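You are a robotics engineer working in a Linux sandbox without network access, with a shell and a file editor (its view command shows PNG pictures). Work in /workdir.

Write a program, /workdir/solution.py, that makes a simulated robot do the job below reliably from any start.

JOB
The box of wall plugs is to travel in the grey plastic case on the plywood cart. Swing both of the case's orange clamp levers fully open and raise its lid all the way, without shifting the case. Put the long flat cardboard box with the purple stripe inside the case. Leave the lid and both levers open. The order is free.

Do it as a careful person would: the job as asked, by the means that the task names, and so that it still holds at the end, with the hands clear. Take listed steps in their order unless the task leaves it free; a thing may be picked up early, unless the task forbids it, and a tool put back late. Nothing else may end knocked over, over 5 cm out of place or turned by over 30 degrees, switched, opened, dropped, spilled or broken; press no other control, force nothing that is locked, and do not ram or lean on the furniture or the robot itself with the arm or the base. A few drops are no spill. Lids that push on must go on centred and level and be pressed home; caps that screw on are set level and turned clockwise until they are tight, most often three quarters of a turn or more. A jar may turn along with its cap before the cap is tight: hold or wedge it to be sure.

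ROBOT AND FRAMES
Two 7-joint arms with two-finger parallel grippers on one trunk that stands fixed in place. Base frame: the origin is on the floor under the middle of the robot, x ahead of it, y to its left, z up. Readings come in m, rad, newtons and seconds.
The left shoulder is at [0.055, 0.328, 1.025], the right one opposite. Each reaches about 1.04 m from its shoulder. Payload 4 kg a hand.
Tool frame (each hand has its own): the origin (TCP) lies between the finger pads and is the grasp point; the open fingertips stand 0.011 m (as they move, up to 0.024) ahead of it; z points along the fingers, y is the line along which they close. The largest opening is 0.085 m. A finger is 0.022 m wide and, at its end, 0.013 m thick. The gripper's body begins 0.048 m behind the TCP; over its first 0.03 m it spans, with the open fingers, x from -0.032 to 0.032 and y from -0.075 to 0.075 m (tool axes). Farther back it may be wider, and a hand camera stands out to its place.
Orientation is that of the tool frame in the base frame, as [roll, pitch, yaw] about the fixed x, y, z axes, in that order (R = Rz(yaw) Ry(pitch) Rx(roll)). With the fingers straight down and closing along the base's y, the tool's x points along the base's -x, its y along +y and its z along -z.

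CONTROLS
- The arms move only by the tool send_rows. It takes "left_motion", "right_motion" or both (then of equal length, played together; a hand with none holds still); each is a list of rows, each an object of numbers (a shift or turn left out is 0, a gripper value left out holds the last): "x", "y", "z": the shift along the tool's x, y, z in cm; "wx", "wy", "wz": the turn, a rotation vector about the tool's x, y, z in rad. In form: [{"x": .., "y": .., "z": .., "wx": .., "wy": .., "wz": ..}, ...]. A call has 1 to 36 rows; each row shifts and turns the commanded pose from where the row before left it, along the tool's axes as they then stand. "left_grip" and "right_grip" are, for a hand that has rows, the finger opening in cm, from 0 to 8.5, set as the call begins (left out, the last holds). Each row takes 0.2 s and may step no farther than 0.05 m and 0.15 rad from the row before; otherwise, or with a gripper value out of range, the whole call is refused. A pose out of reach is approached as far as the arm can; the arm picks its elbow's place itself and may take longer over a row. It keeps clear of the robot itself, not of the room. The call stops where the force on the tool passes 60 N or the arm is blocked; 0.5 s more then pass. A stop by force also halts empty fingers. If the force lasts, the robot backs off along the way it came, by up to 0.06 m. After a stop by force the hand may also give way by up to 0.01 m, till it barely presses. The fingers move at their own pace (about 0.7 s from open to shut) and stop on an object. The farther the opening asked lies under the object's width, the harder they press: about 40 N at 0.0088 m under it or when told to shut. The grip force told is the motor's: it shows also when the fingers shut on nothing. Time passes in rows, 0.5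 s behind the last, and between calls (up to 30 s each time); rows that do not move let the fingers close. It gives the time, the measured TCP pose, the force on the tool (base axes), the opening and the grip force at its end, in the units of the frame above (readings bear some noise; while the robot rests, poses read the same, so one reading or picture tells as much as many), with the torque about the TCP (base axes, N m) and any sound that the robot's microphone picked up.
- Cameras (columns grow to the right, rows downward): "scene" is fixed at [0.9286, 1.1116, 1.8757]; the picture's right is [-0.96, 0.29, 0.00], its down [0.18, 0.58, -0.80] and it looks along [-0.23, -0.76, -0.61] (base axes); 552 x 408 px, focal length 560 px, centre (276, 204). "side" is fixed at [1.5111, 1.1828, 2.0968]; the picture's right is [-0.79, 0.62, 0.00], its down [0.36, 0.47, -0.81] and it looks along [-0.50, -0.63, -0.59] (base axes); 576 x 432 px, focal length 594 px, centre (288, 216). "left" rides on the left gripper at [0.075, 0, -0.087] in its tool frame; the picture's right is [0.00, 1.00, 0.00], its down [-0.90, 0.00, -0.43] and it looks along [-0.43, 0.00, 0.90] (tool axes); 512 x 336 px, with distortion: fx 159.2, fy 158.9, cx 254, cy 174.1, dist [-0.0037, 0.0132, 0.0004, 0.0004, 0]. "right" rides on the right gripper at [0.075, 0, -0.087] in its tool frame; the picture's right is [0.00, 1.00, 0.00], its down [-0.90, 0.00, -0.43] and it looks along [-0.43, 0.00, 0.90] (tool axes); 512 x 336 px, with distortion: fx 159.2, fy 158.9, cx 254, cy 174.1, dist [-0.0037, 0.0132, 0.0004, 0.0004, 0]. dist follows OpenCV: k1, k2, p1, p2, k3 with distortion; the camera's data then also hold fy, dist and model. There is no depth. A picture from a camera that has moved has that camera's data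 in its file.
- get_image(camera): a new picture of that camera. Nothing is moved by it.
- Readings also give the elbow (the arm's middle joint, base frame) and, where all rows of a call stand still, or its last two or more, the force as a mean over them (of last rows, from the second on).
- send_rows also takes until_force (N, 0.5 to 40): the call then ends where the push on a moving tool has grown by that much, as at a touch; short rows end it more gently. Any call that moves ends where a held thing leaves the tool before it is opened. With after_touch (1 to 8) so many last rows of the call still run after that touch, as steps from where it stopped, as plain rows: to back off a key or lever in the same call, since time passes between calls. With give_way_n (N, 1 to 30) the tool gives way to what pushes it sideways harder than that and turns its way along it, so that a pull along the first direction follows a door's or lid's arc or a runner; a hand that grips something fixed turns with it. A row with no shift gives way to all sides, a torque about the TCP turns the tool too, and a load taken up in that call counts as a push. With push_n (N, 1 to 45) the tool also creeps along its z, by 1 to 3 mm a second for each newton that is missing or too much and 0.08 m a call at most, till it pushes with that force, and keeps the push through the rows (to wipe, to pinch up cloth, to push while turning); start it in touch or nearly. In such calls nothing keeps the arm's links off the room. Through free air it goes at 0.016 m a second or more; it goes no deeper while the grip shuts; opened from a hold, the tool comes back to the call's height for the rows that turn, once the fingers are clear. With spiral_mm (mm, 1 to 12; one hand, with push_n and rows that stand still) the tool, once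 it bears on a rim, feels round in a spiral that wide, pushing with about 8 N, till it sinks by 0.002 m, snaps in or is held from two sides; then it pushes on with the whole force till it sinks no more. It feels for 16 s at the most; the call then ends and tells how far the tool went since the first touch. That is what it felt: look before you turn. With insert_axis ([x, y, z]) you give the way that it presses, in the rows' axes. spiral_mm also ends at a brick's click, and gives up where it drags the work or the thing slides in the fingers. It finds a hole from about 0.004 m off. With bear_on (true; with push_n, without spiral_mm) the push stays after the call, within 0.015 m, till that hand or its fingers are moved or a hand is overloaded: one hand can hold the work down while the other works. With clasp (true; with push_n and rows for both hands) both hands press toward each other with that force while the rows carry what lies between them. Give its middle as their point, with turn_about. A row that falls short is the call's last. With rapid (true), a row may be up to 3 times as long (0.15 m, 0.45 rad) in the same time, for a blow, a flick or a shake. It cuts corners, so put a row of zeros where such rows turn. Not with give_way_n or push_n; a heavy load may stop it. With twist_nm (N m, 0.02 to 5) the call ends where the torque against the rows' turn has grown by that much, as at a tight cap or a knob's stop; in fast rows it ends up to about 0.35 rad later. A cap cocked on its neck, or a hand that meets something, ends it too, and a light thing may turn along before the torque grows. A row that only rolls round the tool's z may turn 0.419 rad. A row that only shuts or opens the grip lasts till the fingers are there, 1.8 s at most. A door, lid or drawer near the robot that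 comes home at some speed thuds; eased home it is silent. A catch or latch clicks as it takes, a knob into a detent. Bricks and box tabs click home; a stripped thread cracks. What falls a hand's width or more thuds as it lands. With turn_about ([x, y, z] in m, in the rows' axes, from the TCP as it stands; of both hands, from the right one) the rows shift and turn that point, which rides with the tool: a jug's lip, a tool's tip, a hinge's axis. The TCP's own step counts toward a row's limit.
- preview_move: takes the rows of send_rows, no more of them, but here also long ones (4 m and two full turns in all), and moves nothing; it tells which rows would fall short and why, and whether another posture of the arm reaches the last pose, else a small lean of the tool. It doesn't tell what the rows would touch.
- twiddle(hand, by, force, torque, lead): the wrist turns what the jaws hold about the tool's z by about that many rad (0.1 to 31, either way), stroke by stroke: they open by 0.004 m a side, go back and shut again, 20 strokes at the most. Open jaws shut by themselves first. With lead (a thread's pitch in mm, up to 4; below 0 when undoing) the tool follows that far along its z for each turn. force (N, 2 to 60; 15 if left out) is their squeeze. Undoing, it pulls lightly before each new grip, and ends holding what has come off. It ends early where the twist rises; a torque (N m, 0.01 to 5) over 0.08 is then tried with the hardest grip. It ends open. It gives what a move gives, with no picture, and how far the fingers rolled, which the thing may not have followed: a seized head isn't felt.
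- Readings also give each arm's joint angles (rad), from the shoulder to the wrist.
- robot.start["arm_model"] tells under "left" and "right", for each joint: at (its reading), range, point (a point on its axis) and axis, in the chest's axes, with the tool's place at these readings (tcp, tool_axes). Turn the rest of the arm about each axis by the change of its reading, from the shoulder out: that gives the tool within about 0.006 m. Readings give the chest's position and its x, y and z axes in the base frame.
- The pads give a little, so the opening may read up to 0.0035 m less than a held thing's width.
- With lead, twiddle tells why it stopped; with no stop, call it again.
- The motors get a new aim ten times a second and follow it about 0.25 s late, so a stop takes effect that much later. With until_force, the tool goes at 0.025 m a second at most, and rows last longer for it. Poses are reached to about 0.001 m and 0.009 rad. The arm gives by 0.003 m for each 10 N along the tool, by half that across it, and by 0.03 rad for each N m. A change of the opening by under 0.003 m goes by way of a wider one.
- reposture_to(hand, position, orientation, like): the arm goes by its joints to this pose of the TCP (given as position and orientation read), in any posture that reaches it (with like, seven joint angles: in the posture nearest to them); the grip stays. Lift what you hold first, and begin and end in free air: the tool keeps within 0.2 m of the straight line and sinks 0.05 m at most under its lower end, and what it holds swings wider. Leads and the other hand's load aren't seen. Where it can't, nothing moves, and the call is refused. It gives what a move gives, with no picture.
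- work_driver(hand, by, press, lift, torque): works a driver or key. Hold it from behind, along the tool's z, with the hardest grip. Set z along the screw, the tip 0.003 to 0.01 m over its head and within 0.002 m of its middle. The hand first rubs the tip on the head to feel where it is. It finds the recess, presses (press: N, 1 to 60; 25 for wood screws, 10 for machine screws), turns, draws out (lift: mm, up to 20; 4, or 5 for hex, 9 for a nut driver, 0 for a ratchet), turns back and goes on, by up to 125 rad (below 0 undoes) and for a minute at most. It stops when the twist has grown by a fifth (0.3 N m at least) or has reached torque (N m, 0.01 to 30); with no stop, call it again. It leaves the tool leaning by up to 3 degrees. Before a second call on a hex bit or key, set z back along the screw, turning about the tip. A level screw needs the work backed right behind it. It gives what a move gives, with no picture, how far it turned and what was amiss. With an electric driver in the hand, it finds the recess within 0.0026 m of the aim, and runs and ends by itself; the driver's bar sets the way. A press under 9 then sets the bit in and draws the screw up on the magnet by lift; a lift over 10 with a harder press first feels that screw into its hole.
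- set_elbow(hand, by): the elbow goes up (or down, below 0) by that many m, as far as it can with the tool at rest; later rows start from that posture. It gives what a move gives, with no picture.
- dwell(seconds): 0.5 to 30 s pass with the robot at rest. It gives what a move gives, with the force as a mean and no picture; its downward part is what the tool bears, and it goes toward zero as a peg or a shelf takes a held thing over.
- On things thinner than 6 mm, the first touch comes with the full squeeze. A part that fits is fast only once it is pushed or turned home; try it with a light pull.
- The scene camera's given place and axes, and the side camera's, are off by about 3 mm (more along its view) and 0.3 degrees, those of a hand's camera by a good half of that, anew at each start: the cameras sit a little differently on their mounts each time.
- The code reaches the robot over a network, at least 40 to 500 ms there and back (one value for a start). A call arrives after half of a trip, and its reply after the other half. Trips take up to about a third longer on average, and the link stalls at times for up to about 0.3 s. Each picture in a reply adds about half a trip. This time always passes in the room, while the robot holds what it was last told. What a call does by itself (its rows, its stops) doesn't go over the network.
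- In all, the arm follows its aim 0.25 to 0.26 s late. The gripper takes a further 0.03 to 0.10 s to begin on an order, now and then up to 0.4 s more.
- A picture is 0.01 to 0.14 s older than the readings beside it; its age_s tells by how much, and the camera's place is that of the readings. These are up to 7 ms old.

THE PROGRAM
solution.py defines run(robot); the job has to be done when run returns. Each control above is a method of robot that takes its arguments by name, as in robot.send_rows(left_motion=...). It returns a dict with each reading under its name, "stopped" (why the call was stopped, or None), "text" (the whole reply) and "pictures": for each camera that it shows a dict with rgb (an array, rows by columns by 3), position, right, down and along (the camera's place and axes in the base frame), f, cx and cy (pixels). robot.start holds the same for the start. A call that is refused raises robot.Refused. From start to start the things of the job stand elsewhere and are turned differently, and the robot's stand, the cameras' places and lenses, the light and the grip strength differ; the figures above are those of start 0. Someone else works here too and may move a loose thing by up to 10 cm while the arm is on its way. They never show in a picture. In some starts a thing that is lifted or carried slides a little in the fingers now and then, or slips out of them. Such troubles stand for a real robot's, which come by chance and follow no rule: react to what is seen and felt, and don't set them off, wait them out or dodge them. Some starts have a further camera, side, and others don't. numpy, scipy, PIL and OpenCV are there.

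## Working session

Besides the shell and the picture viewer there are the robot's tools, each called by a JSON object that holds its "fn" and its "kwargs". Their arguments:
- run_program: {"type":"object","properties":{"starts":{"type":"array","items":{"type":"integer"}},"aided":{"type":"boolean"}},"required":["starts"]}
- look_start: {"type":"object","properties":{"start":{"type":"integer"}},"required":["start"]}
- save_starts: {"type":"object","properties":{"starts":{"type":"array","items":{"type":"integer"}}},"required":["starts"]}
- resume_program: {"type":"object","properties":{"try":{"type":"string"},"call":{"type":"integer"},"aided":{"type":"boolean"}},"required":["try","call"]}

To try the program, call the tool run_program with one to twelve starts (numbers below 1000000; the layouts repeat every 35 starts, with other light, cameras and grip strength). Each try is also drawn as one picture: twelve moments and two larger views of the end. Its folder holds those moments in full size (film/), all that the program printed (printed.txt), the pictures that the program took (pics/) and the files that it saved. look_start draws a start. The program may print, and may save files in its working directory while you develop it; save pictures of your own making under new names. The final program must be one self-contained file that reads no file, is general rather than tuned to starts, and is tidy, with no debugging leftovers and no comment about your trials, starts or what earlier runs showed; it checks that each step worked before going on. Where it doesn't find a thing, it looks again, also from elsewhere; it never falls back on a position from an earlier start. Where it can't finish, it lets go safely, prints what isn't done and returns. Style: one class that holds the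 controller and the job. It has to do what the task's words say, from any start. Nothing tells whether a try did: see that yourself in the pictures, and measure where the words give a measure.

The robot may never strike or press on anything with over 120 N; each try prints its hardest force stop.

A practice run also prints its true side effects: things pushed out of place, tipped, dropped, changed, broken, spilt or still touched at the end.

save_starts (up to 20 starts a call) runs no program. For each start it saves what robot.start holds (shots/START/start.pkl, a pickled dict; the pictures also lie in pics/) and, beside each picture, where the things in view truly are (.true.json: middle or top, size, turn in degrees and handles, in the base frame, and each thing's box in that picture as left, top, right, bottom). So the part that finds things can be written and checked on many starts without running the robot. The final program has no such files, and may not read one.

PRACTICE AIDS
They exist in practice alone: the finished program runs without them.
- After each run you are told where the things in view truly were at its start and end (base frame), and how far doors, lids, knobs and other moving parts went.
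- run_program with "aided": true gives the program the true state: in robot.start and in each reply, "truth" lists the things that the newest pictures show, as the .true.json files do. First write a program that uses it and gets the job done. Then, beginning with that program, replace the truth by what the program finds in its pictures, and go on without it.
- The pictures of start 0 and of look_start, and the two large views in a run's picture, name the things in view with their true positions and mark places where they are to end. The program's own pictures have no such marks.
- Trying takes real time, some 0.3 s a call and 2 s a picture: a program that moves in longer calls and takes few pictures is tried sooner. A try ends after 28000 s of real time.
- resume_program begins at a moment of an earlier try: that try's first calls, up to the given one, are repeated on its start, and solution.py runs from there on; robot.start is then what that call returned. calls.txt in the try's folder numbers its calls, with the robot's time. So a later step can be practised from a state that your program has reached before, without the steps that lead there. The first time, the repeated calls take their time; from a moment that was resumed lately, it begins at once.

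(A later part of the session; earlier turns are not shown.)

{"fn": "run_program", "kwargs": {"starts": [90,91,92,94,95,96,98,99,102,103,104,105], "aided": true}}

```text
start 90: the program ran to its end; ended at 269 s after 91 calls; force stops 0; side effects: none; picture: runs/035_start90/film.png
truly, at the start (base frame, m): wiring case first catch middle [0.747, -0.009, 0.959], turned to 0.0 degrees (shut 0.0, open 80.0); wiring case second catch middle [0.604, -0.171, 0.959], turned to 0.0 degrees (shut 0.0, open 80.0); wiring case lid middle [0.779, -0.18, 0.978], turned to -0.0 degrees (shut 0.0, open 105.0); wall plug box middle [0.931, 0.337, 1.026], turned 175.0 degrees; cover cap bag middle [0.595, 0.309, 0.974]; hinge pack middle [0.581, 0.302, 0.921], turned -139.0 degrees; fittings carton middle [0.626, 0.251, 0.929], turned -139.0 degrees; lid middle [0.73, 0.246, 1.08], turned -135.0 degrees; shelf pin bag middle [0.613, 0.153, 0.901]; hand wipe tub middle [0.73, 0.246, 0.982], turned -135.0 degrees; spirit level middle [0.647, 0.583, 0.914], turned -132.0 degrees
truly, at the end (base frame, m): wiring case first catch middle [0.729, 0.007, 0.939], turned to 80.0 degrees (shut 0.0, open 80.0); wiring case second catch middle [0.586, -0.156, 0.939], turned to 80.0 degrees (shut 0.0, open 80.0); wiring case lid middle [0.906, -0.292, 1.106], turned to 105.0 degrees (shut 0.0, open 105.0); wall plug box middle [0.844, -0.132, 0.906], turned 147.0 degrees; wiring case top [0.779, -0.181, 0.885], turned -131.0 degrees
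truly, parts that move: wiring case first catch turns from 0 (shut) to 80 (open) degrees: 0 at the start, 0 to 80 on the way, 80 at the end; wiring case second catch turns from 0 (shut) to 80 (open) degrees: 0 at the start, 0 to 80 on the way, 80 at the end; wiring case lid turns from 0 (shut) to 105 (open) degrees: -0 at the start, -0 to 105 on the way, 105 at the end; sander battery release key turns from 0 (shut) to 12 (open) degrees: -0 at the start, -0 to -0 on the way, -0 at the end; drill driver chuck turns from 0 (shut) to 360 (open) degrees: -0 at the start, -0 to -0 on the way, -0 at the end; cart front first drawer slides from 0 (shut) to 400 (open) mm: 0 at the start, 0 to 0 on the way, 0 at the end; sander switch slides from 0 (shut) to 14 (open) mm: 0 at the start, 0 to 0 on the way, 0 at the end
The box is in the case; the lid and both levers are open.

start 91: the program ran to its end; ended at 266 s after 87 calls; force stops 0; side effects: none; picture: runs/035_start91/film.png
truly, at the start (base frame, m): wiring case first catch middle [0.614, -0.162, 0.959], turned to 0.0 degrees (shut 0.0, open 80.0); wiring case second catch middle [0.765, -0.316, 0.959], turned to 0.0 degrees (shut 0.0, open 80.0); wiring case lid middle [0.788, -0.143, 0.978], turned to -0.0 degrees (shut 0.0, open 105.0); wall plug box middle [0.931, 0.337, 1.026], turned 175.0 degrees; cover cap bag middle [0.595, 0.309, 0.974]; hinge pack middle [0.581, 0.302, 0.921], turned -139.0 degrees; fittings carton middle [0.626, 0.251, 0.929], turned -139.0 degrees; lid middle [0.73, 0.246, 1.08], turned -135.0 degrees; shelf pin bag middle [0.613, 0.153, 0.901]; hand wipe tub middle [0.73, 0.246, 0.982], turned -135.0 degrees; spirit level middle [0.647, 0.583, 0.914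], turned -132.0 degrees
truly, at the end (base frame, m): wiring case first catch middle [0.597, -0.178, 0.939], turned to 80.0 degrees (shut 0.0, open 80.0); wiring case second catch middle [0.749, -0.332, 0.939], turned to 80.0 degrees (shut 0.0, open 80.0); wiring case lid middle [0.909, -0.024, 1.106], turned to 105.0 degrees (shut 0.0, open 105.0); wall plug box middle [0.754, -0.08, 0.906], turned -165.0 degrees; wiring case top [0.789, -0.142, 0.885], turned -46.0 degrees
truly, parts that move: wiring case first catch turns from 0 (shut) to 80 (open) degrees: 0 at the start, 0 to 80 on the way, 80 at the end; wiring case second catch turns from 0 (shut) to 80 (open) degrees: 0 at the start, 0 to 80 on the way, 80 at the end; wiring case lid turns from 0 (shut) to 105 (open) degrees: -0 at the start, -0 to 105 on the way, 105 at the end; sander switch slides from 0 (shut) to 14 (open) mm: 0 at the start, 0 to 0 on the way, 0 at the end; drill driver chuck turns from 0 (shut) to 360 (open) degrees: -0 at the start, -0 to -0 on the way, -0 at the end
The box is in the case; the lid and both levers are open.

start 92: the program ran to its end; ended at 313 s after 103 calls; force stops 0; side effects: none; picture: runs/035_start92/film.png
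truly, at the start (base frame, m): wiring case first catch middle [0.819, -0.185, 0.959], turned to 0.0 degrees (shut 0.0, open 80.0); wiring case second catch middle [0.966, -0.027, 0.959], turned to 0.0 degrees (shut 0.0, open 80.0); wiring case lid middle [0.792, -0.013, 0.978], turned to -0.0 degrees (shut 0.0, open 105.0); wall plug box middle [0.86, 0.407, 1.026], turned 175.0 degrees; cover cap bag middle [0.524, 0.38, 0.974]; hinge pack middle [0.511, 0.373, 0.921], turned -139.0 degrees; fittings carton middle [0.555, 0.322, 0.929], turned -139.0 degrees; lid middle [0.659, 0.317, 1.08], turned -135.0 degrees; shelf pin bag middle [0.543, 0.224, 0.901]; hand wipe tub middle [0.659, 0.317, 0.982], turned -135.0 degrees; spirit level middle [0.576, 0.654, 0.914], turned -132.0 degrees; wall plug middle [0.672, 0.544, 0.885], turned -85.0 degrees
truly, at the end (base frame, m): wiring case first catch middle [0.836, -0.201, 0.939], turned to 80.0 degrees (shut 0.0, open 80.0); wiring case second catch middle [0.983, -0.043, 0.939], turned to 79.9 degrees (shut 0.0, open 80.0); wiring case lid middle [0.668, 0.102, 1.106], turned to 105.0 degrees (shut 0.0, open 105.0); wall plug box middle [0.746, 0.029, 0.906], turned 63.0 degrees; wiring case top [0.791, -0.012, 0.885], turned 47.0 degrees; cover cap bag middle [0.524, 0.38, 0.974]
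truly, parts that move: wiring case first catch turns from 0 (shut) to 80 (open) degrees: 0 at the start, 0 to 80 on the way, 80 at the end; wiring case second catch turns from 0 (shut) to 80 (open) degrees: 0 at the start, 0 to 79.9 on the way, 79.9 at the end; wiring case lid turns from 0 (shut) to 105 (open) degrees: -0 at the start, -0 to 105 on the way, 105 at the end; sander switch slides from 0 (shut) to 14 (open) mm: 0 at the start, 0 to 0 on the way, 0 at the end; sander battery release key turns from 0 (shut) to 12 (open) degrees: -0 at the start, -0 to -0 on the way, -0 at the end; drill driver chuck turns from 0 (shut) to 360 (open) degrees: -0 at the start, -0 to -0 on the way, -0 at the end; drill driver trigger slides from 0 (shut) to 8 (open) mm: -0 at the start, -0 to -0 on the way, -0 at the end
The box is in the case; the lid and both levers are open.

start 94: the program ran to its end; ended at 293 s after 89 calls; force stops 0; side effects: none; picture: runs/035_start94/film.png
truly, at the start (base frame, m): wiring case first catch middle [0.766, 0.132, 0.959], turned to 0.0 degrees (shut 0.0, open 80.0); wiring case second catch middle [0.611, -0.019, 0.959], turned to 0.0 degrees (shut 0.0, open 80.0); wiring case lid middle [0.784, -0.042, 0.978], turned to -0.0 degrees (shut 0.0, open 105.0); wall plug box middle [0.86, 0.407, 1.026], turned 175.0 degrees; cover cap bag middle [0.524, 0.38, 0.974]; hinge pack middle [0.511, 0.373, 0.921], turned -139.0 degrees; fittings carton middle [0.555, 0.322, 0.929], turned -139.0 degrees; lid middle [0.659, 0.317, 1.08], turned -135.0 degrees; shelf pin bag middle [0.543, 0.224, 0.901]; hand wipe tub middle [0.659, 0.317, 0.982], turned -135.0 degrees; spirit level middle [0.576, 0.654, 0.914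], turned -132.0 degrees; wall plug middle [0.672, 0.544, 0.885], turned -85.0 degrees
truly, at the end (base frame, m): wiring case first catch middle [0.75, 0.149, 0.939], turned to 79.9 degrees (shut 0.0, open 80.0); wiring case second catch middle [0.595, -0.002, 0.939], turned to 80.0 degrees (shut 0.0, open 80.0); wiring case lid middle [0.902, -0.163, 1.106], turned to 105.0 degrees (shut 0.0, open 105.0); wall plug box middle [0.863, 0.013, 0.906], turned 153.0 degrees; wiring case top [0.785, -0.042, 0.885], turned -136.0 degrees
truly, parts that move: wiring case first catch turns from 0 (shut) to 80 (open) degrees: 0 at the start, 0 to 79.9 on the way, 79.9 at the end; wiring case second catch turns from 0 (shut) to 80 (open) degrees: 0 at the start, 0 to 80 on the way, 80 at the end; wiring case lid turns from 0 (shut) to 105 (open) degrees: -0 at the start, -0 to 105 on the way, 105 at the end; sander switch slides from 0 (shut) to 14 (open) mm: 0 at the start, 0 to 0 on the way, 0 at the end; cart front first drawer slides from 0 (shut) to 400 (open) mm: 0 at the start, 0 to 0 on the way, 0 at the end; drill driver chuck turns from 0 (shut) to 360 (open) degrees: -0 at the start, -0 to -0 on the way, -0 at the end; sander battery release key turns from 0 (shut) to 12 (open) degrees: -0 at the start, -0 to -0 on the way, -0 at the end
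The box is in the case; the lid and both levers are open.

start 95: the program ran to its end; ended at 281 s after 103 calls; force stops 0; side effects: none; picture: runs/035_start95/film.png
truly, at the start (base frame, m): wiring case first catch middle [0.817, -0.297, 0.959], turned to 0.0 degrees (shut 0.0, open 80.0); wiring case second catch middle [0.968, -0.142, 0.959], turned to 0.0 degrees (shut 0.0, open 80.0); wiring case lid middle [0.794, -0.124, 0.978], turned to -0.0 degrees (shut 0.0, open 105.0); wall plug box middle [0.896, 0.372, 1.026], turned 175.0 degrees; cover cap bag middle [0.559, 0.345, 0.974]; hinge pack middle [0.546, 0.338, 0.921], turned -139.0 degrees; fittings carton middle [0.59, 0.286, 0.929], turned -139.0 degrees; lid middle [0.694, 0.281, 1.08], turned -135.0 degrees; shelf pin bag middle [0.578, 0.189, 0.901]; hand wipe tub middle [0.694, 0.281, 0.982], turned -135.0 degrees; spirit level middle [0.612, 0.619, 0.914], turned -132.0 degrees; wall plug middle [0.707, 0.509, 0.885], turned -85.0 degrees
truly, at the end (base frame, m): wiring case first catch middle [0.834, -0.313, 0.939], turned to 80.0 degrees (shut 0.0, open 80.0); wiring case second catch middle [0.985, -0.158, 0.939], turned to 79.9 degrees (shut 0.0, open 80.0); wiring case lid middle [0.673, -0.006, 1.106], turned to 105.0 degrees (shut 0.0, open 105.0); wall plug box middle [0.749, -0.078, 0.906], turned 63.0 degrees; wiring case top [0.793, -0.123, 0.885], turned 46.0 degrees
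truly, parts that move: wiring case first catch turns from 0 (shut) to 80 (open) degrees: 0 at the start, 0 to 80 on the way, 80 at the end; wiring case second catch turns from 0 (shut) to 80 (open) degrees: 0 at the start, 0 to 79.9 on the way, 79.9 at the end; wiring case lid turns from 0 (shut) to 105 (open) degrees: -0 at the start, -0 to 105 on the way, 105 at the end; sander switch slides from 0 (shut) to 14 (open) mm: 0 at the start, 0 to 0 on the way, 0 at the end; sander battery release key turns from 0 (shut) to 12 (open) degrees: -0 at the start, -0 to -0 on the way, -0 at the end; drill driver chuck turns from 0 (shut) to 360 (open) degrees: -0 at the start, -0 to -0 on the way, -0 at the end
The box is in the case; the lid and both levers are open.

start 96: the program ran to its end; ended at 289 s after 104 calls; force stops 0; side effects: none; picture: runs/035_start96/film.png
truly, at the start (base frame, m): wiring case first catch middle [0.791, -0.276, 0.959], turned to 0.0 degrees (shut 0.0, open 80.0); wiring case second catch middle [0.956, -0.137, 0.959], turned to 0.0 degrees (shut 0.0, open 80.0); wiring case lid middle [0.785, -0.102, 0.978], turned to -0.0 degrees (shut 0.0, open 105.0); wall plug box middle [0.896, 0.372, 1.026], turned 175.0 degrees; cover cap bag middle [0.559, 0.345, 0.974]; hinge pack middle [0.546, 0.338, 0.921], turned -139.0 degrees; fittings carton middle [0.59, 0.286, 0.929], turned -139.0 degrees; lid middle [0.694, 0.281, 1.08], turned -135.0 degrees; shelf pin bag middle [0.578, 0.189, 0.901]; hand wipe tub middle [0.694, 0.281, 0.982], turned -135.0 degrees; spirit level middle [0.612, 0.619, 0.914], turned -132.0 degrees; wall plug middle [0.707, 0.509, 0.885], turned -85.0 degrees
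truly, at the end (base frame, m): wiring case first catch middle [0.806, -0.294, 0.939], turned to 80.0 degrees (shut 0.0, open 80.0); wiring case second catch middle [0.971, -0.155, 0.939], turned to 79.9 degrees (shut 0.0, open 80.0); wiring case lid middle [0.676, 0.027, 1.106], turned to 105.0 degrees (shut 0.0, open 105.0); wall plug box middle [0.742, -0.054, 0.906], turned 57.0 degrees; wiring case top [0.784, -0.101, 0.885], turned 40.0 degrees
truly, parts that move: wiring case first catch turns from 0 (shut) to 80 (open) degrees: 0 at the start, 0 to 80 on the way, 80 at the end; wiring case second catch turns from 0 (shut) to 80 (open) degrees: 0 at the start, 0 to 79.9 on the way, 79.9 at the end; wiring case lid turns from 0 (shut) to 105 (open) degrees: -0 at the start, -0 to 105 on the way, 105 at the end; sander switch slides from 0 (shut) to 14 (open) mm: 0 at the start, 0 to 0 on the way, 0 at the end; sander battery release key turns from 0 (shut) to 12 (open) degrees: -0 at the start, -0 to -0 on the way, -0 at the end; drill driver chuck turns from 0 (shut) to 360 (open) degrees: -0 at the start, -0 to -0 on the way, -0 at the end
The box is in the case; the lid and both levers are open.

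start 98: the program ran to its end; ended at 296 s after 103 calls; force stops 0; side effects: none; picture: runs/035_start98/film.png
truly, at the start (base frame, m): wiring case first catch middle [0.799, -0.302, 0.959], turned to 0.0 degrees (shut 0.0, open 80.0); wiring case second catch middle [0.961, -0.16, 0.959], turned to 0.0 degrees (shut 0.0, open 80.0); wiring case lid middle [0.79, -0.128, 0.978], turned to -0.0 degrees (shut 0.0, open 105.0); wall plug box middle [0.896, 0.372, 1.026], turned 175.0 degrees; cover cap bag middle [0.559, 0.345, 0.974]; hinge pack middle [0.546, 0.338, 0.921], turned -139.0 degrees; fittings carton middle [0.59, 0.286, 0.929], turned -139.0 degrees; lid middle [0.694, 0.281, 1.08], turned -135.0 degrees; shelf pin bag middle [0.578, 0.189, 0.901]; hand wipe tub middle [0.694, 0.281, 0.982], turned -135.0 degrees; spirit level middle [0.612, 0.619, 0.914], turned -132.0 degrees; wall plug middle [0.707, 0.509, 0.885], turned -85.0 degrees
truly, at the end (base frame, m): wiring case first catch middle [0.815, -0.32, 0.939], turned to 80.0 degrees (shut 0.0, open 80.0); wiring case second catch middle [0.977, -0.177, 0.939], turned to 79.9 degrees (shut 0.0, open 80.0); wiring case lid middle [0.678, -0.001, 1.106], turned to 105.0 degrees (shut 0.0, open 105.0); wall plug box middle [0.745, -0.085, 0.906], turned 58.0 degrees; wiring case top [0.789, -0.127, 0.885], turned 41.0 degrees
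truly, parts that move: wiring case first catch turns from 0 (shut) to 80 (open) degrees: 0 at the start, 0 to 80 on the way, 80 at the end; wiring case second catch turns from 0 (shut) to 80 (open) degrees: 0 at the start, 0 to 79.9 on the way, 79.9 at the end; wiring case lid turns from 0 (shut) to 105 (open) degrees: -0 at the start, -0 to 105 on the way, 105 at the end; sander switch slides from 0 (shut) to 14 (open) mm: 0 at the start, 0 to 0 on the way, 0 at the end; sander battery release key turns from 0 (shut) to 12 (open) degrees: -0 at the start, -0 to -0 on the way, -0 at the end; drill driver chuck turns from 0 (shut) to 360 (open) degrees: -0 at the start, -0 to -0 on the way, -0 at the end
The box is in the case; the lid and both levers are open.

start 99: the program ran to its end; ended at 269 s after 89 calls; force stops 0; side effects: none; picture: runs/035_start99/film.png
truly, at the start (base frame, m): wiring case first catch middle [0.559, -0.204, 0.959], turned to 0.0 degrees (shut 0.0, open 80.0); wiring case second catch middle [0.711, -0.357, 0.959], turned to 0.0 degrees (shut 0.0, open 80.0); wiring case lid middle [0.733, -0.184, 0.978], turned to -0.0 degrees (shut 0.0, open 105.0); wall plug box middle [0.896, 0.372, 1.026], turned 175.0 degrees; cover cap bag middle [0.559, 0.345, 0.974]; hinge pack middle [0.546, 0.338, 0.921], turned -139.0 degrees; fittings carton middle [0.59, 0.286, 0.929], turned -139.0 degrees; lid middle [0.694, 0.281, 1.08], turned -135.0 degrees; shelf pin bag middle [0.578, 0.189, 0.901]; hand wipe tub middle [0.694, 0.281, 0.982], turned -135.0 degrees; spirit level middle [0.612, 0.619, 0.914], turned -132.0 degrees; wall plug middle [0.707, 0.509, 0.885], turned -85.0 degrees
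truly, at the end (base frame, m): wiring case first catch middle [0.542, -0.22, 0.939], turned to 80.0 degrees (shut 0.0, open 80.0); wiring case second catch middle [0.695, -0.374, 0.939], turned to 80.0 degrees (shut 0.0, open 80.0); wiring case lid middle [0.853, -0.065, 1.106], turned to 105.0 degrees (shut 0.0, open 105.0); wall plug box middle [0.705, -0.124, 0.906], turned -167.0 degrees; wiring case top [0.733, -0.183, 0.885], turned -45.0 degrees
truly, parts that move: wiring case first catch turns from 0 (shut) to 80 (open) degrees: 0 at the start, 0 to 80 on the way, 80 at the end; wiring case second catch turns from 0 (shut) to 80 (open) degrees: 0 at the start, 0 to 80 on the way, 80 at the end; wiring case lid turns from 0 (shut) to 105 (open) degrees: -0 at the start, -0 to 105 on the way, 105 at the end; sander switch slides from 0 (shut) to 14 (open) mm: 0 at the start, 0 to 0 on the way, 0 at the end; sander battery release key turns from 0 (shut) to 12 (open) degrees: -0 at the start, -0 to -0 on the way, -0 at the end
The box is in the case; the lid and both levers are open.

start 102: the program ran to its end; ended at 266 s after 91 calls; force stops 0; side effects: none; picture: runs/035_start102/film.png
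truly, at the start (base frame, m): wiring case first catch middle [0.961, -0.154, 0.959], turned to 0.0 degrees (shut 0.0, open 80.0); wiring case second catch middle [0.828, 0.016, 0.959], turned to 0.0 degrees (shut 0.0, open 80.0); wiring case lid middle [0.786, -0.153, 0.978], turned to -0.0 degrees (shut 0.0, open 105.0); wall plug box middle [0.931, 0.407, 1.026], turned 175.0 degrees; cover cap bag middle [0.595, 0.38, 0.974]; hinge pack middle [0.581, 0.373, 0.921], turned -139.0 degrees; fittings carton middle [0.626, 0.322, 0.929], turned -139.0 degrees; shelf pin bag middle [0.613, 0.224, 0.901]; lid middle [0.73, 0.317, 1.08], turned -135.0 degrees; hand wipe tub middle [0.73, 0.317, 0.982], turned -135.0 degrees
truly, at the end (base frame, m): wiring case first catch middle [0.98, -0.14, 0.939], turned to 80.0 degrees (shut 0.0, open 80.0); wiring case second catch middle [0.847, 0.031, 0.939], turned to 80.0 degrees (shut 0.0, open 80.0); wiring case lid middle [0.653, -0.257, 1.106], turned to 105.0 degrees (shut 0.0, open 105.0); wall plug box middle [0.781, -0.237, 0.906], turned 127.0 degrees; wiring case top [0.786, -0.153, 0.885], turned 128.0 degrees
truly, parts that move: wiring case first catch turns from 0 (shut) to 80 (open) degrees: 0 at the start, 0 to 80 on the way, 80 at the end; wiring case second catch turns from 0 (shut) to 80 (open) degrees: 0 at the start, 0 to 80 on the way, 80 at the end; wiring case lid turns from 0 (shut) to 105 (open) degrees: -0 at the start, -0 to 105 on the way, 105 at the end; sander switch slides from 0 (shut) to 14 (open) mm: 0 at the start, 0 to 0 on the way, 0 at the end; sander battery release key turns from 0 (shut) to 12 (open) degrees: -0 at the start, -0 to -0 on the way, -0 at the end; drill driver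 chuck turns from 0 (shut) to 360 (open) degrees: -0 at the start, -0 to -0 on the way, -0 at the end; drill driver trigger slides from 0 (shut) to 8 (open) mm: -0 at the start, -0 to -0 on the way, -0 at the end
The box is in the case; the lid and both levers are open.

start 103: the program ran to its end; ended at 258 s after 90 calls; force stops 0; side effects: none; picture: runs/035_start103/film.png
truly, at the start (base frame, m): wiring case first catch middle [0.799, 0.073, 0.959], turned to 0.0 degrees (shut 0.0, open 80.0); wiring case second catch middle [0.629, -0.061, 0.959], turned to 0.0 degrees (shut 0.0, open 80.0); wiring case lid middle [0.799, -0.102, 0.978], turned to -0.0 degrees (shut 0.0, open 105.0); wall plug box middle [0.896, 0.372, 1.026], turned 175.0 degrees; cover cap bag middle [0.559, 0.345, 0.974]; hinge pack middle [0.546, 0.338, 0.921], turned -139.0 degrees; fittings carton middle [0.59, 0.286, 0.929], turned -139.0 degrees; lid middle [0.694, 0.281, 1.08], turned -135.0 degrees; shelf pin bag middle [0.578, 0.189, 0.901]; hand wipe tub middle [0.694, 0.281, 0.982], turned -135.0 degrees; spirit level middle [0.612, 0.619, 0.914], turned -132.0 degrees; wall plug middle [0.707, 0.509, 0.885], turned -85.0 degrees
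truly, at the end (base frame, m): wiring case first catch middle [0.785, 0.091, 0.939], turned to 79.9 degrees (shut 0.0, open 80.0); wiring case second catch middle [0.615, -0.042, 0.939], turned to 80.0 degrees (shut 0.0, open 80.0); wiring case lid middle [0.904, -0.234, 1.106], turned to 105.0 degrees (shut 0.0, open 105.0); wall plug box middle [0.89, -0.053, 0.906], turned 152.0 degrees; wiring case top [0.8, -0.102, 0.885], turned -142.0 degrees
truly, parts that move: wiring case first catch turns from 0 (shut) to 80 (open) degrees: 0 at the start, 0 to 79.9 on the way, 79.9 at the end; wiring case second catch turns from 0 (shut) to 80 (open) degrees: 0 at the start, 0 to 80 on the way, 80 at the end; wiring case lid turns from 0 (shut) to 105 (open) degrees: -0 at the start, -0 to 105 on the way, 105 at the end; sander switch slides from 0 (shut) to 14 (open) mm: 0 at the start, 0 to 0 on the way, 0 at the end; cart front first drawer slides from 0 (shut) to 400 (open) mm: 0 at the start, 0 to 0 on the way, 0 at the end; drill driver chuck turns from 0 (shut) to 360 (open) degrees: -0 at the start, -0 to -0 on the way, -0 at the end; sander battery release key turns from 0 (shut) to 12 (open) degrees: -0 at the start, -0 to -0 on the way, -0 at the end
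The box is in the case; the lid and both levers are open.

start 104: the program ran to its end; ended at 275 s after 91 calls; force stops 0; side effects: none; picture: runs/035_start104/film.png
truly, at the start (base frame, m): wiring case first catch middle [0.757, 0.06, 0.959], turned to 0.0 degrees (shut 0.0, open 80.0); wiring case second catch middle [0.622, -0.109, 0.959], turned to 0.0 degrees (shut 0.0, open 80.0); wiring case lid middle [0.797, -0.11, 0.978], turned to -0.0 degrees (shut 0.0, open 105.0); wall plug box middle [0.896, 0.372, 1.026], turned 175.0 degrees; cover cap bag middle [0.559, 0.345, 0.974]; hinge pack middle [0.546, 0.338, 0.921], turned -139.0 degrees; fittings carton middle [0.59, 0.286, 0.929], turned -139.0 degrees; lid middle [0.694, 0.281, 1.08], turned -135.0 degrees; shelf pin bag middle [0.578, 0.189, 0.901]; hand wipe tub middle [0.694, 0.281, 0.982], turned -135.0 degrees; spirit level middle [0.612, 0.619, 0.914], turned -132.0 degrees; wall plug middle [0.707, 0.509, 0.885], turned -85.0 degrees
truly, at the end (base frame, m): wiring case first catch middle [0.738, 0.075, 0.939], turned to 79.9 degrees (shut 0.0, open 80.0); wiring case second catch middle [0.604, -0.094, 0.939], turned to 80.0 degrees (shut 0.0, open 80.0); wiring case lid middle [0.929, -0.215, 1.106], turned to 105.0 degrees (shut 0.0, open 105.0); wall plug box middle [0.856, -0.059, 0.906], turned 145.0 degrees; wiring case top [0.798, -0.11, 0.885], turned -129.0 degrees
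truly, parts that move: wiring case first catch turns from 0 (shut) to 80 (open) degrees: 0 at the start, 0 to 79.9 on the way, 79.9 at the end; wiring case second catch turns from 0 (shut) to 80 (open) degrees: 0 at the start, 0 to 80 on the way, 80 at the end; wiring case lid turns from 0 (shut) to 105 (open) degrees: -0 at the start, -0 to 105 on the way, 105 at the end; sander switch slides from 0 (shut) to 14 (open) mm: 0 at the start, 0 to 0 on the way, 0 at the end; drill driver chuck turns from 0 (shut) to 360 (open) degrees: -0 at the start, -0 to -0 on the way, -0 at the end; sander battery release key turns from 0 (shut) to 12 (open) degrees: -0 at the start, -0 to -0 on the way, -0 at the end; cart front first drawer slides from 0 (shut) to 400 (open) mm: 0 at the start, 0 to 0 on the way, 0 at the end
The box is in the case; the lid and both levers are open.

start 105: the program ran to its end; ended at 270 s after 89 calls; force stops 0; side effects: none; picture: runs/035_start105/film.png
truly, at the start (base frame, m): wiring case first catch middle [0.773, 0.098, 0.959], turned to 0.0 degrees (shut 0.0, open 80.0); wiring case second catch middle [0.623, -0.057, 0.959], turned to 0.0 degrees (shut 0.0, open 80.0); wiring case lid middle [0.796, -0.075, 0.978], turned to -0.0 degrees (shut 0.0, open 105.0); wall plug box middle [0.896, 0.372, 1.026], turned 175.0 degrees; cover cap bag middle [0.559, 0.345, 0.974]; hinge pack middle [0.546, 0.338, 0.921], turned -139.0 degrees; fittings carton middle [0.59, 0.286, 0.929], turned -139.0 degrees; lid middle [0.694, 0.281, 1.08], turned -135.0 degrees; shelf pin bag middle [0.578, 0.189, 0.901]; hand wipe tub middle [0.694, 0.281, 0.982], turned -135.0 degrees; spirit level middle [0.612, 0.619,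 0.914], turned -132.0 degrees; wall plug middle [0.707, 0.509, 0.885], turned -85.0 degrees
truly, at the end (base frame, m): wiring case first catch middle [0.756, 0.114, 0.939], turned to 79.9 degrees (shut 0.0, open 80.0); wiring case second catch middle [0.606, -0.041, 0.939], turned to 80.0 degrees (shut 0.0, open 80.0); wiring case lid middle [0.918, -0.192, 1.106], turned to 105.0 degrees (shut 0.0, open 105.0); wall plug box middle [0.88, -0.016, 0.906], turned 157.0 degrees; wiring case top [0.797, -0.076, 0.885], turned -134.0 degrees
truly, parts that move: wiring case first catch turns from 0 (shut) to 80 (open) degrees: 0 at the start, 0 to 79.9 on the way, 79.9 at the end; wiring case second catch turns from 0 (shut) to 80 (open) degrees: 0 at the start, 0 to 80 on the way, 80 at the end; wiring case lid turns from 0 (shut) to 105 (open) degrees: -0 at the start, -0 to 105 on the way, 105 at the end; cart front first drawer slides from 0 (shut) to 400 (open) mm: 0 at the start, 0 to 0 on the way, 0 at the end; drill driver chuck turns from 0 (shut) to 360 (open) degrees: -0 at the start, -0 to -0 on the way, -0 at the end; sander switch slides from 0 (shut) to 14 (open) mm: 0 at the start, 0 to 0 on the way, 0 at the end; sander battery release key turns from 0 (shut) to 12 (open) degrees: -0 at the start, -0 to -0 on the way, -0 at the end
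The box is in the case; the lid and both levers are open.
```

```bash
cd /workdir && python3 dev/sum2.py 035 v 2>&1 | tail -60; wc -l src/*.py
```

```text
90 grip ['49/18'] slide 0.98(-0,-6,2) 0.95(-0,-10,3) ih ['-2  0 -1', '-2  0  2', '-1  0  3'] maxF 3.3 drag_lever C ['1.1 0.3 -0.1'] arms 232 232
     edges 0.58 0.53 0.56 0.00 0.62 0.00 0.65 0.00 0.64 0.55 0.66 0.56 0.61 0.64 | box 0.92 0.97 0.96 0.97 | plans -1.2 0.2 -1.5 0.1 -2.4 -0.4 -2.4 -0.8 -50.4 -2.4 -0.9 | lack 0
91 grip ['49/16'] slide 0.98(-0,0,0) 0.94(-1,-7,7) ih ['-1  0 -8', '-1  0  0', '0 0 1'] maxF 4.8 drag_lever C ['1.8 0.9 -0.2'] arms 241 241
     edges 0.56 0.61 0.54 0.54 0.50 0.00 0.64 0.55 0.66 0.69 0.66 | box 0.73 0.92 0.95 0.96 | plans -0.1 0.1 -1.2 -0.2 -1.3 -1.3 -0.8 -0.7 -3.4 -1.5 -2.4 -1.0 -2.8 -2.5 -0.7 | lack 1
92 grip ['49/15', '49/13'] slide 0.96(-0,0,0) 0.97(-0,0,0) 0.94(0,0,-0) ih ['0 0 0', '0 0 0', '0 0 0', '0 0 0'] maxF 4.0 drag_lever C ['1.5 0.7 0.0'] arms 37 37
     edges 0.56 0.57 0.00 0.64 0.00 0.62 0.00 0.59 0.65 0.00 0.61 0.62 0.74 0.69 | box 0.89 0.97 0.96 0.96 | plans 0.1 0.2 -2.5 -0.2 -8.1 -0.4 -40.4 -10.9 -70.0 -1.1 -69.9 -1.2 -49.6 -2.8 -11.9 -0.3 | lack -2
94 grip ['49/15'] slide 0.99(0,-0,-0) 0.94(1,-7,-9) ih ['-3  0 -2', '-3  0  5', '-2 -1  8'] maxF 3.9 drag_lever C ['1.6 0.3 0.1'] arms 212 212
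     edges 0.56 0.53 0.55 0.00 0.64 0.00 0.62 0.57 0.00 0.64 0.69 0.67 0.63 | box 0.79 0.90 0.96 0.93 | plans -0.2 0.2 -0.8 -0.0 -1.2 -0.5 -2.0 -1.4 -1.9 -0.4 -1.9 -0.4 -5.1 -2.4 -0.1 | lack 1
95 grip ['49/14', '49/12'] slide 0.96(-0,0,0) 0.98(-0,0,0) 0.94(0,0,-0) ih ['2 0 2', '2 0 2', '2 0 2', '1 -1  1'] maxF 2.8 drag_lever C ['1.2 -0.8 0.1'] arms 37 37
     edges 0.56 0.55 0.00 0.63 0.00 0.62 0.00 0.61 0.54 0.00 0.00 0.65 0.57 0.68 0.64 | box 0.93 0.95 0.96 0.96 | plans -10.4 0.2 -33.9 0.3 -51.1 -0.3 -72.6 -2.0 -86.5 -0.3 -86.5 -0.3 -75.5 -3.0 -17.7 -0.2 | lack -2
96 grip ['49/15', '48/10'] slide 0.96(-0,0,0) 0.96(-0,-0,0) 0.96(0,0,0) ih ['-2 -1  1', '-1  0  2', '-2  0  2', '-2 -1  1'] maxF 4.5 drag_lever C ['2.8 0.4 0.2'] arms 35 35
     edges 0.56 0.57 0.00 0.57 0.00 0.58 0.00 0.55 0.59 0.00 0.60 0.72 0.73 0.59 | box 0.95 0.93 0.96 0.96 | plans -0.6 0.2 -24.0 0.3 -28.6 -0.3 -62.1 -1.5 -84.4 -0.2 -84.4 -0.2 -57.7 -2.4 -15.2 -0.3 | lack -2
98 grip ['49/14', '49/12'] slide 0.95(-0,0,0) 0.95(0,-3,2) 0.93(0,0,-0) ih ['3  0 -1', '3  0 -1', '3  0 -1', '2  0 -1'] maxF 3.5 drag_lever C ['1.4 -0.6 -0.3'] arms 40 40
     edges 0.55 0.57 0.00 0.59 0.00 0.61 0.00 0.58 0.55 0.00 0.58 0.71 0.50 0.57 | box 0.94 0.92 0.96 0.94 | plans -2.9 0.2 -35.0 0.3 -44.4 -0.3 -73.0 -1.6 -89.4 -0.3 -89.4 -0.3 -72.7 -2.9 -17.6 -0.2 | lack -2
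       ! 247.2 r grip<close_on_box<take 1 [ 19 -15 401] F [0.3 0.5 3.4] g49/12N el41 sp39 arms40 dev1 OTHER_F [-0.2, 0.1, -3.6] [80.0, 79.9, 105.0] C[1.4 -0.6 -0.3] [0.789, -0.101, 1.278] 102.0 50 inhand [ 2  0 -1]
99 grip ['49/18'] slide 1.00(-0,0,0) 0.98(-0,-0,0) ih ['1 0 2', '2 0 1', '2 0 1'] maxF 4.2 drag_lever C ['1.3 0.9 0.1'] arms 243 243
     edges 0.53 0.53 0.53 0.51 0.00 0.60 0.00 0.60 0.59 0.64 0.64 0.65 | box 0.90 0.90 0.95 0.97 | plans 0.0 0.1 -0.8 0.1 -0.8 -1.2 -0.6 -0.6 -3.2 -0.9 -2.2 -2.4 -0.4 | lack 2
102 grip ['49/15'] slide 0.98(0,-0,0) 0.97(0,-0,-0) ih ['0 -1  1', '0 0 1', '0 0 1'] maxF 4.4 drag_lever C ['0.7 -0.4 -0.1'] arms 285 285
     edges 0.54 0.57 0.00 0.61 0.00 0.61 0.00 0.58 0.00 0.59 0.58 0.62 0.62 0.56 | box 0.96 0.97 0.96 0.97 | plans -0.1 0.3 -19.8 0.2 -1.1 -0.4 -46.0 -2.7 -18.7 -32.5 -4.0 -39.7 -2.2 | lack -2
103 grip ['49/16'] slide 0.98(0,-0,-0) 0.98(-0,0,0) ih ['0  0 -1', '0  0 -2', '0  0 -1'] maxF 3.3 drag_lever C ['1.3 0.6 0.1'] arms 300 300
     edges 0.55 0.52 0.51 0.00 0.64 0.00 0.61 0.64 0.00 0.51 0.58 0.63 0.53 | box 0.87 0.96 0.97 0.93 | plans -0.5 0.2 -1.4 0.0 -1.8 -0.5 -2.6 -1.4 -2.3 -0.5 -2.3 -0.4 -34.9 -2.3 -1.0 | lack -2
104 grip ['49/17'] slide 0.99(-0,0,0) 0.98(-0,0,-0) ih ['1 0 3', '1 0 4', '0 0 4'] maxF 4.1 drag_lever C ['1.2 0.2 0.1'] arms 277 277
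     edges 0.51 0.48 0.43 0.67 0.00 0.67 0.00 0.67 0.47 0.00 0.59 0.62 0.66 0.60 | box 0.89 0.96 0.96 0.93 | plans -0.9 0.2 -1.2 -0.1 -2.2 -0.5 -2.3 -1.4 -2.4 -0.4 -2.4 -0.4 -36.8 -2.4 -0.5 | lack 2
105 grip ['49/23'] slide 0.98(-0,0,0) 0.98(-0,0,0) ih ['-1 -1  4', '-1  0  4', '-1  0  4'] maxF 3.0 drag_lever C ['2.0 -0.1 0.1'] arms 216 216
     edges 0.55 0.53 0.55 0.00 0.63 0.00 0.62 0.51 0.00 0.56 0.63 0.59 0.58 | box 0.94 0.95 0.96 0.93 | plans -0.7 0.2 -1.1 -0.1 -1.7 -0.5 -2.3 -1.4 -2.3 -0.4 -2.2 -0.4 -25.6 -2.5 -0.5 | lack 0
  278 src/10_geometry.py
  178 src/20_plans.py
  140 src/25_boxplans.py
  133 src/30_vision.py
  151 src/35_boxvision.py
  532 src/40_job.py
 1412 total
```

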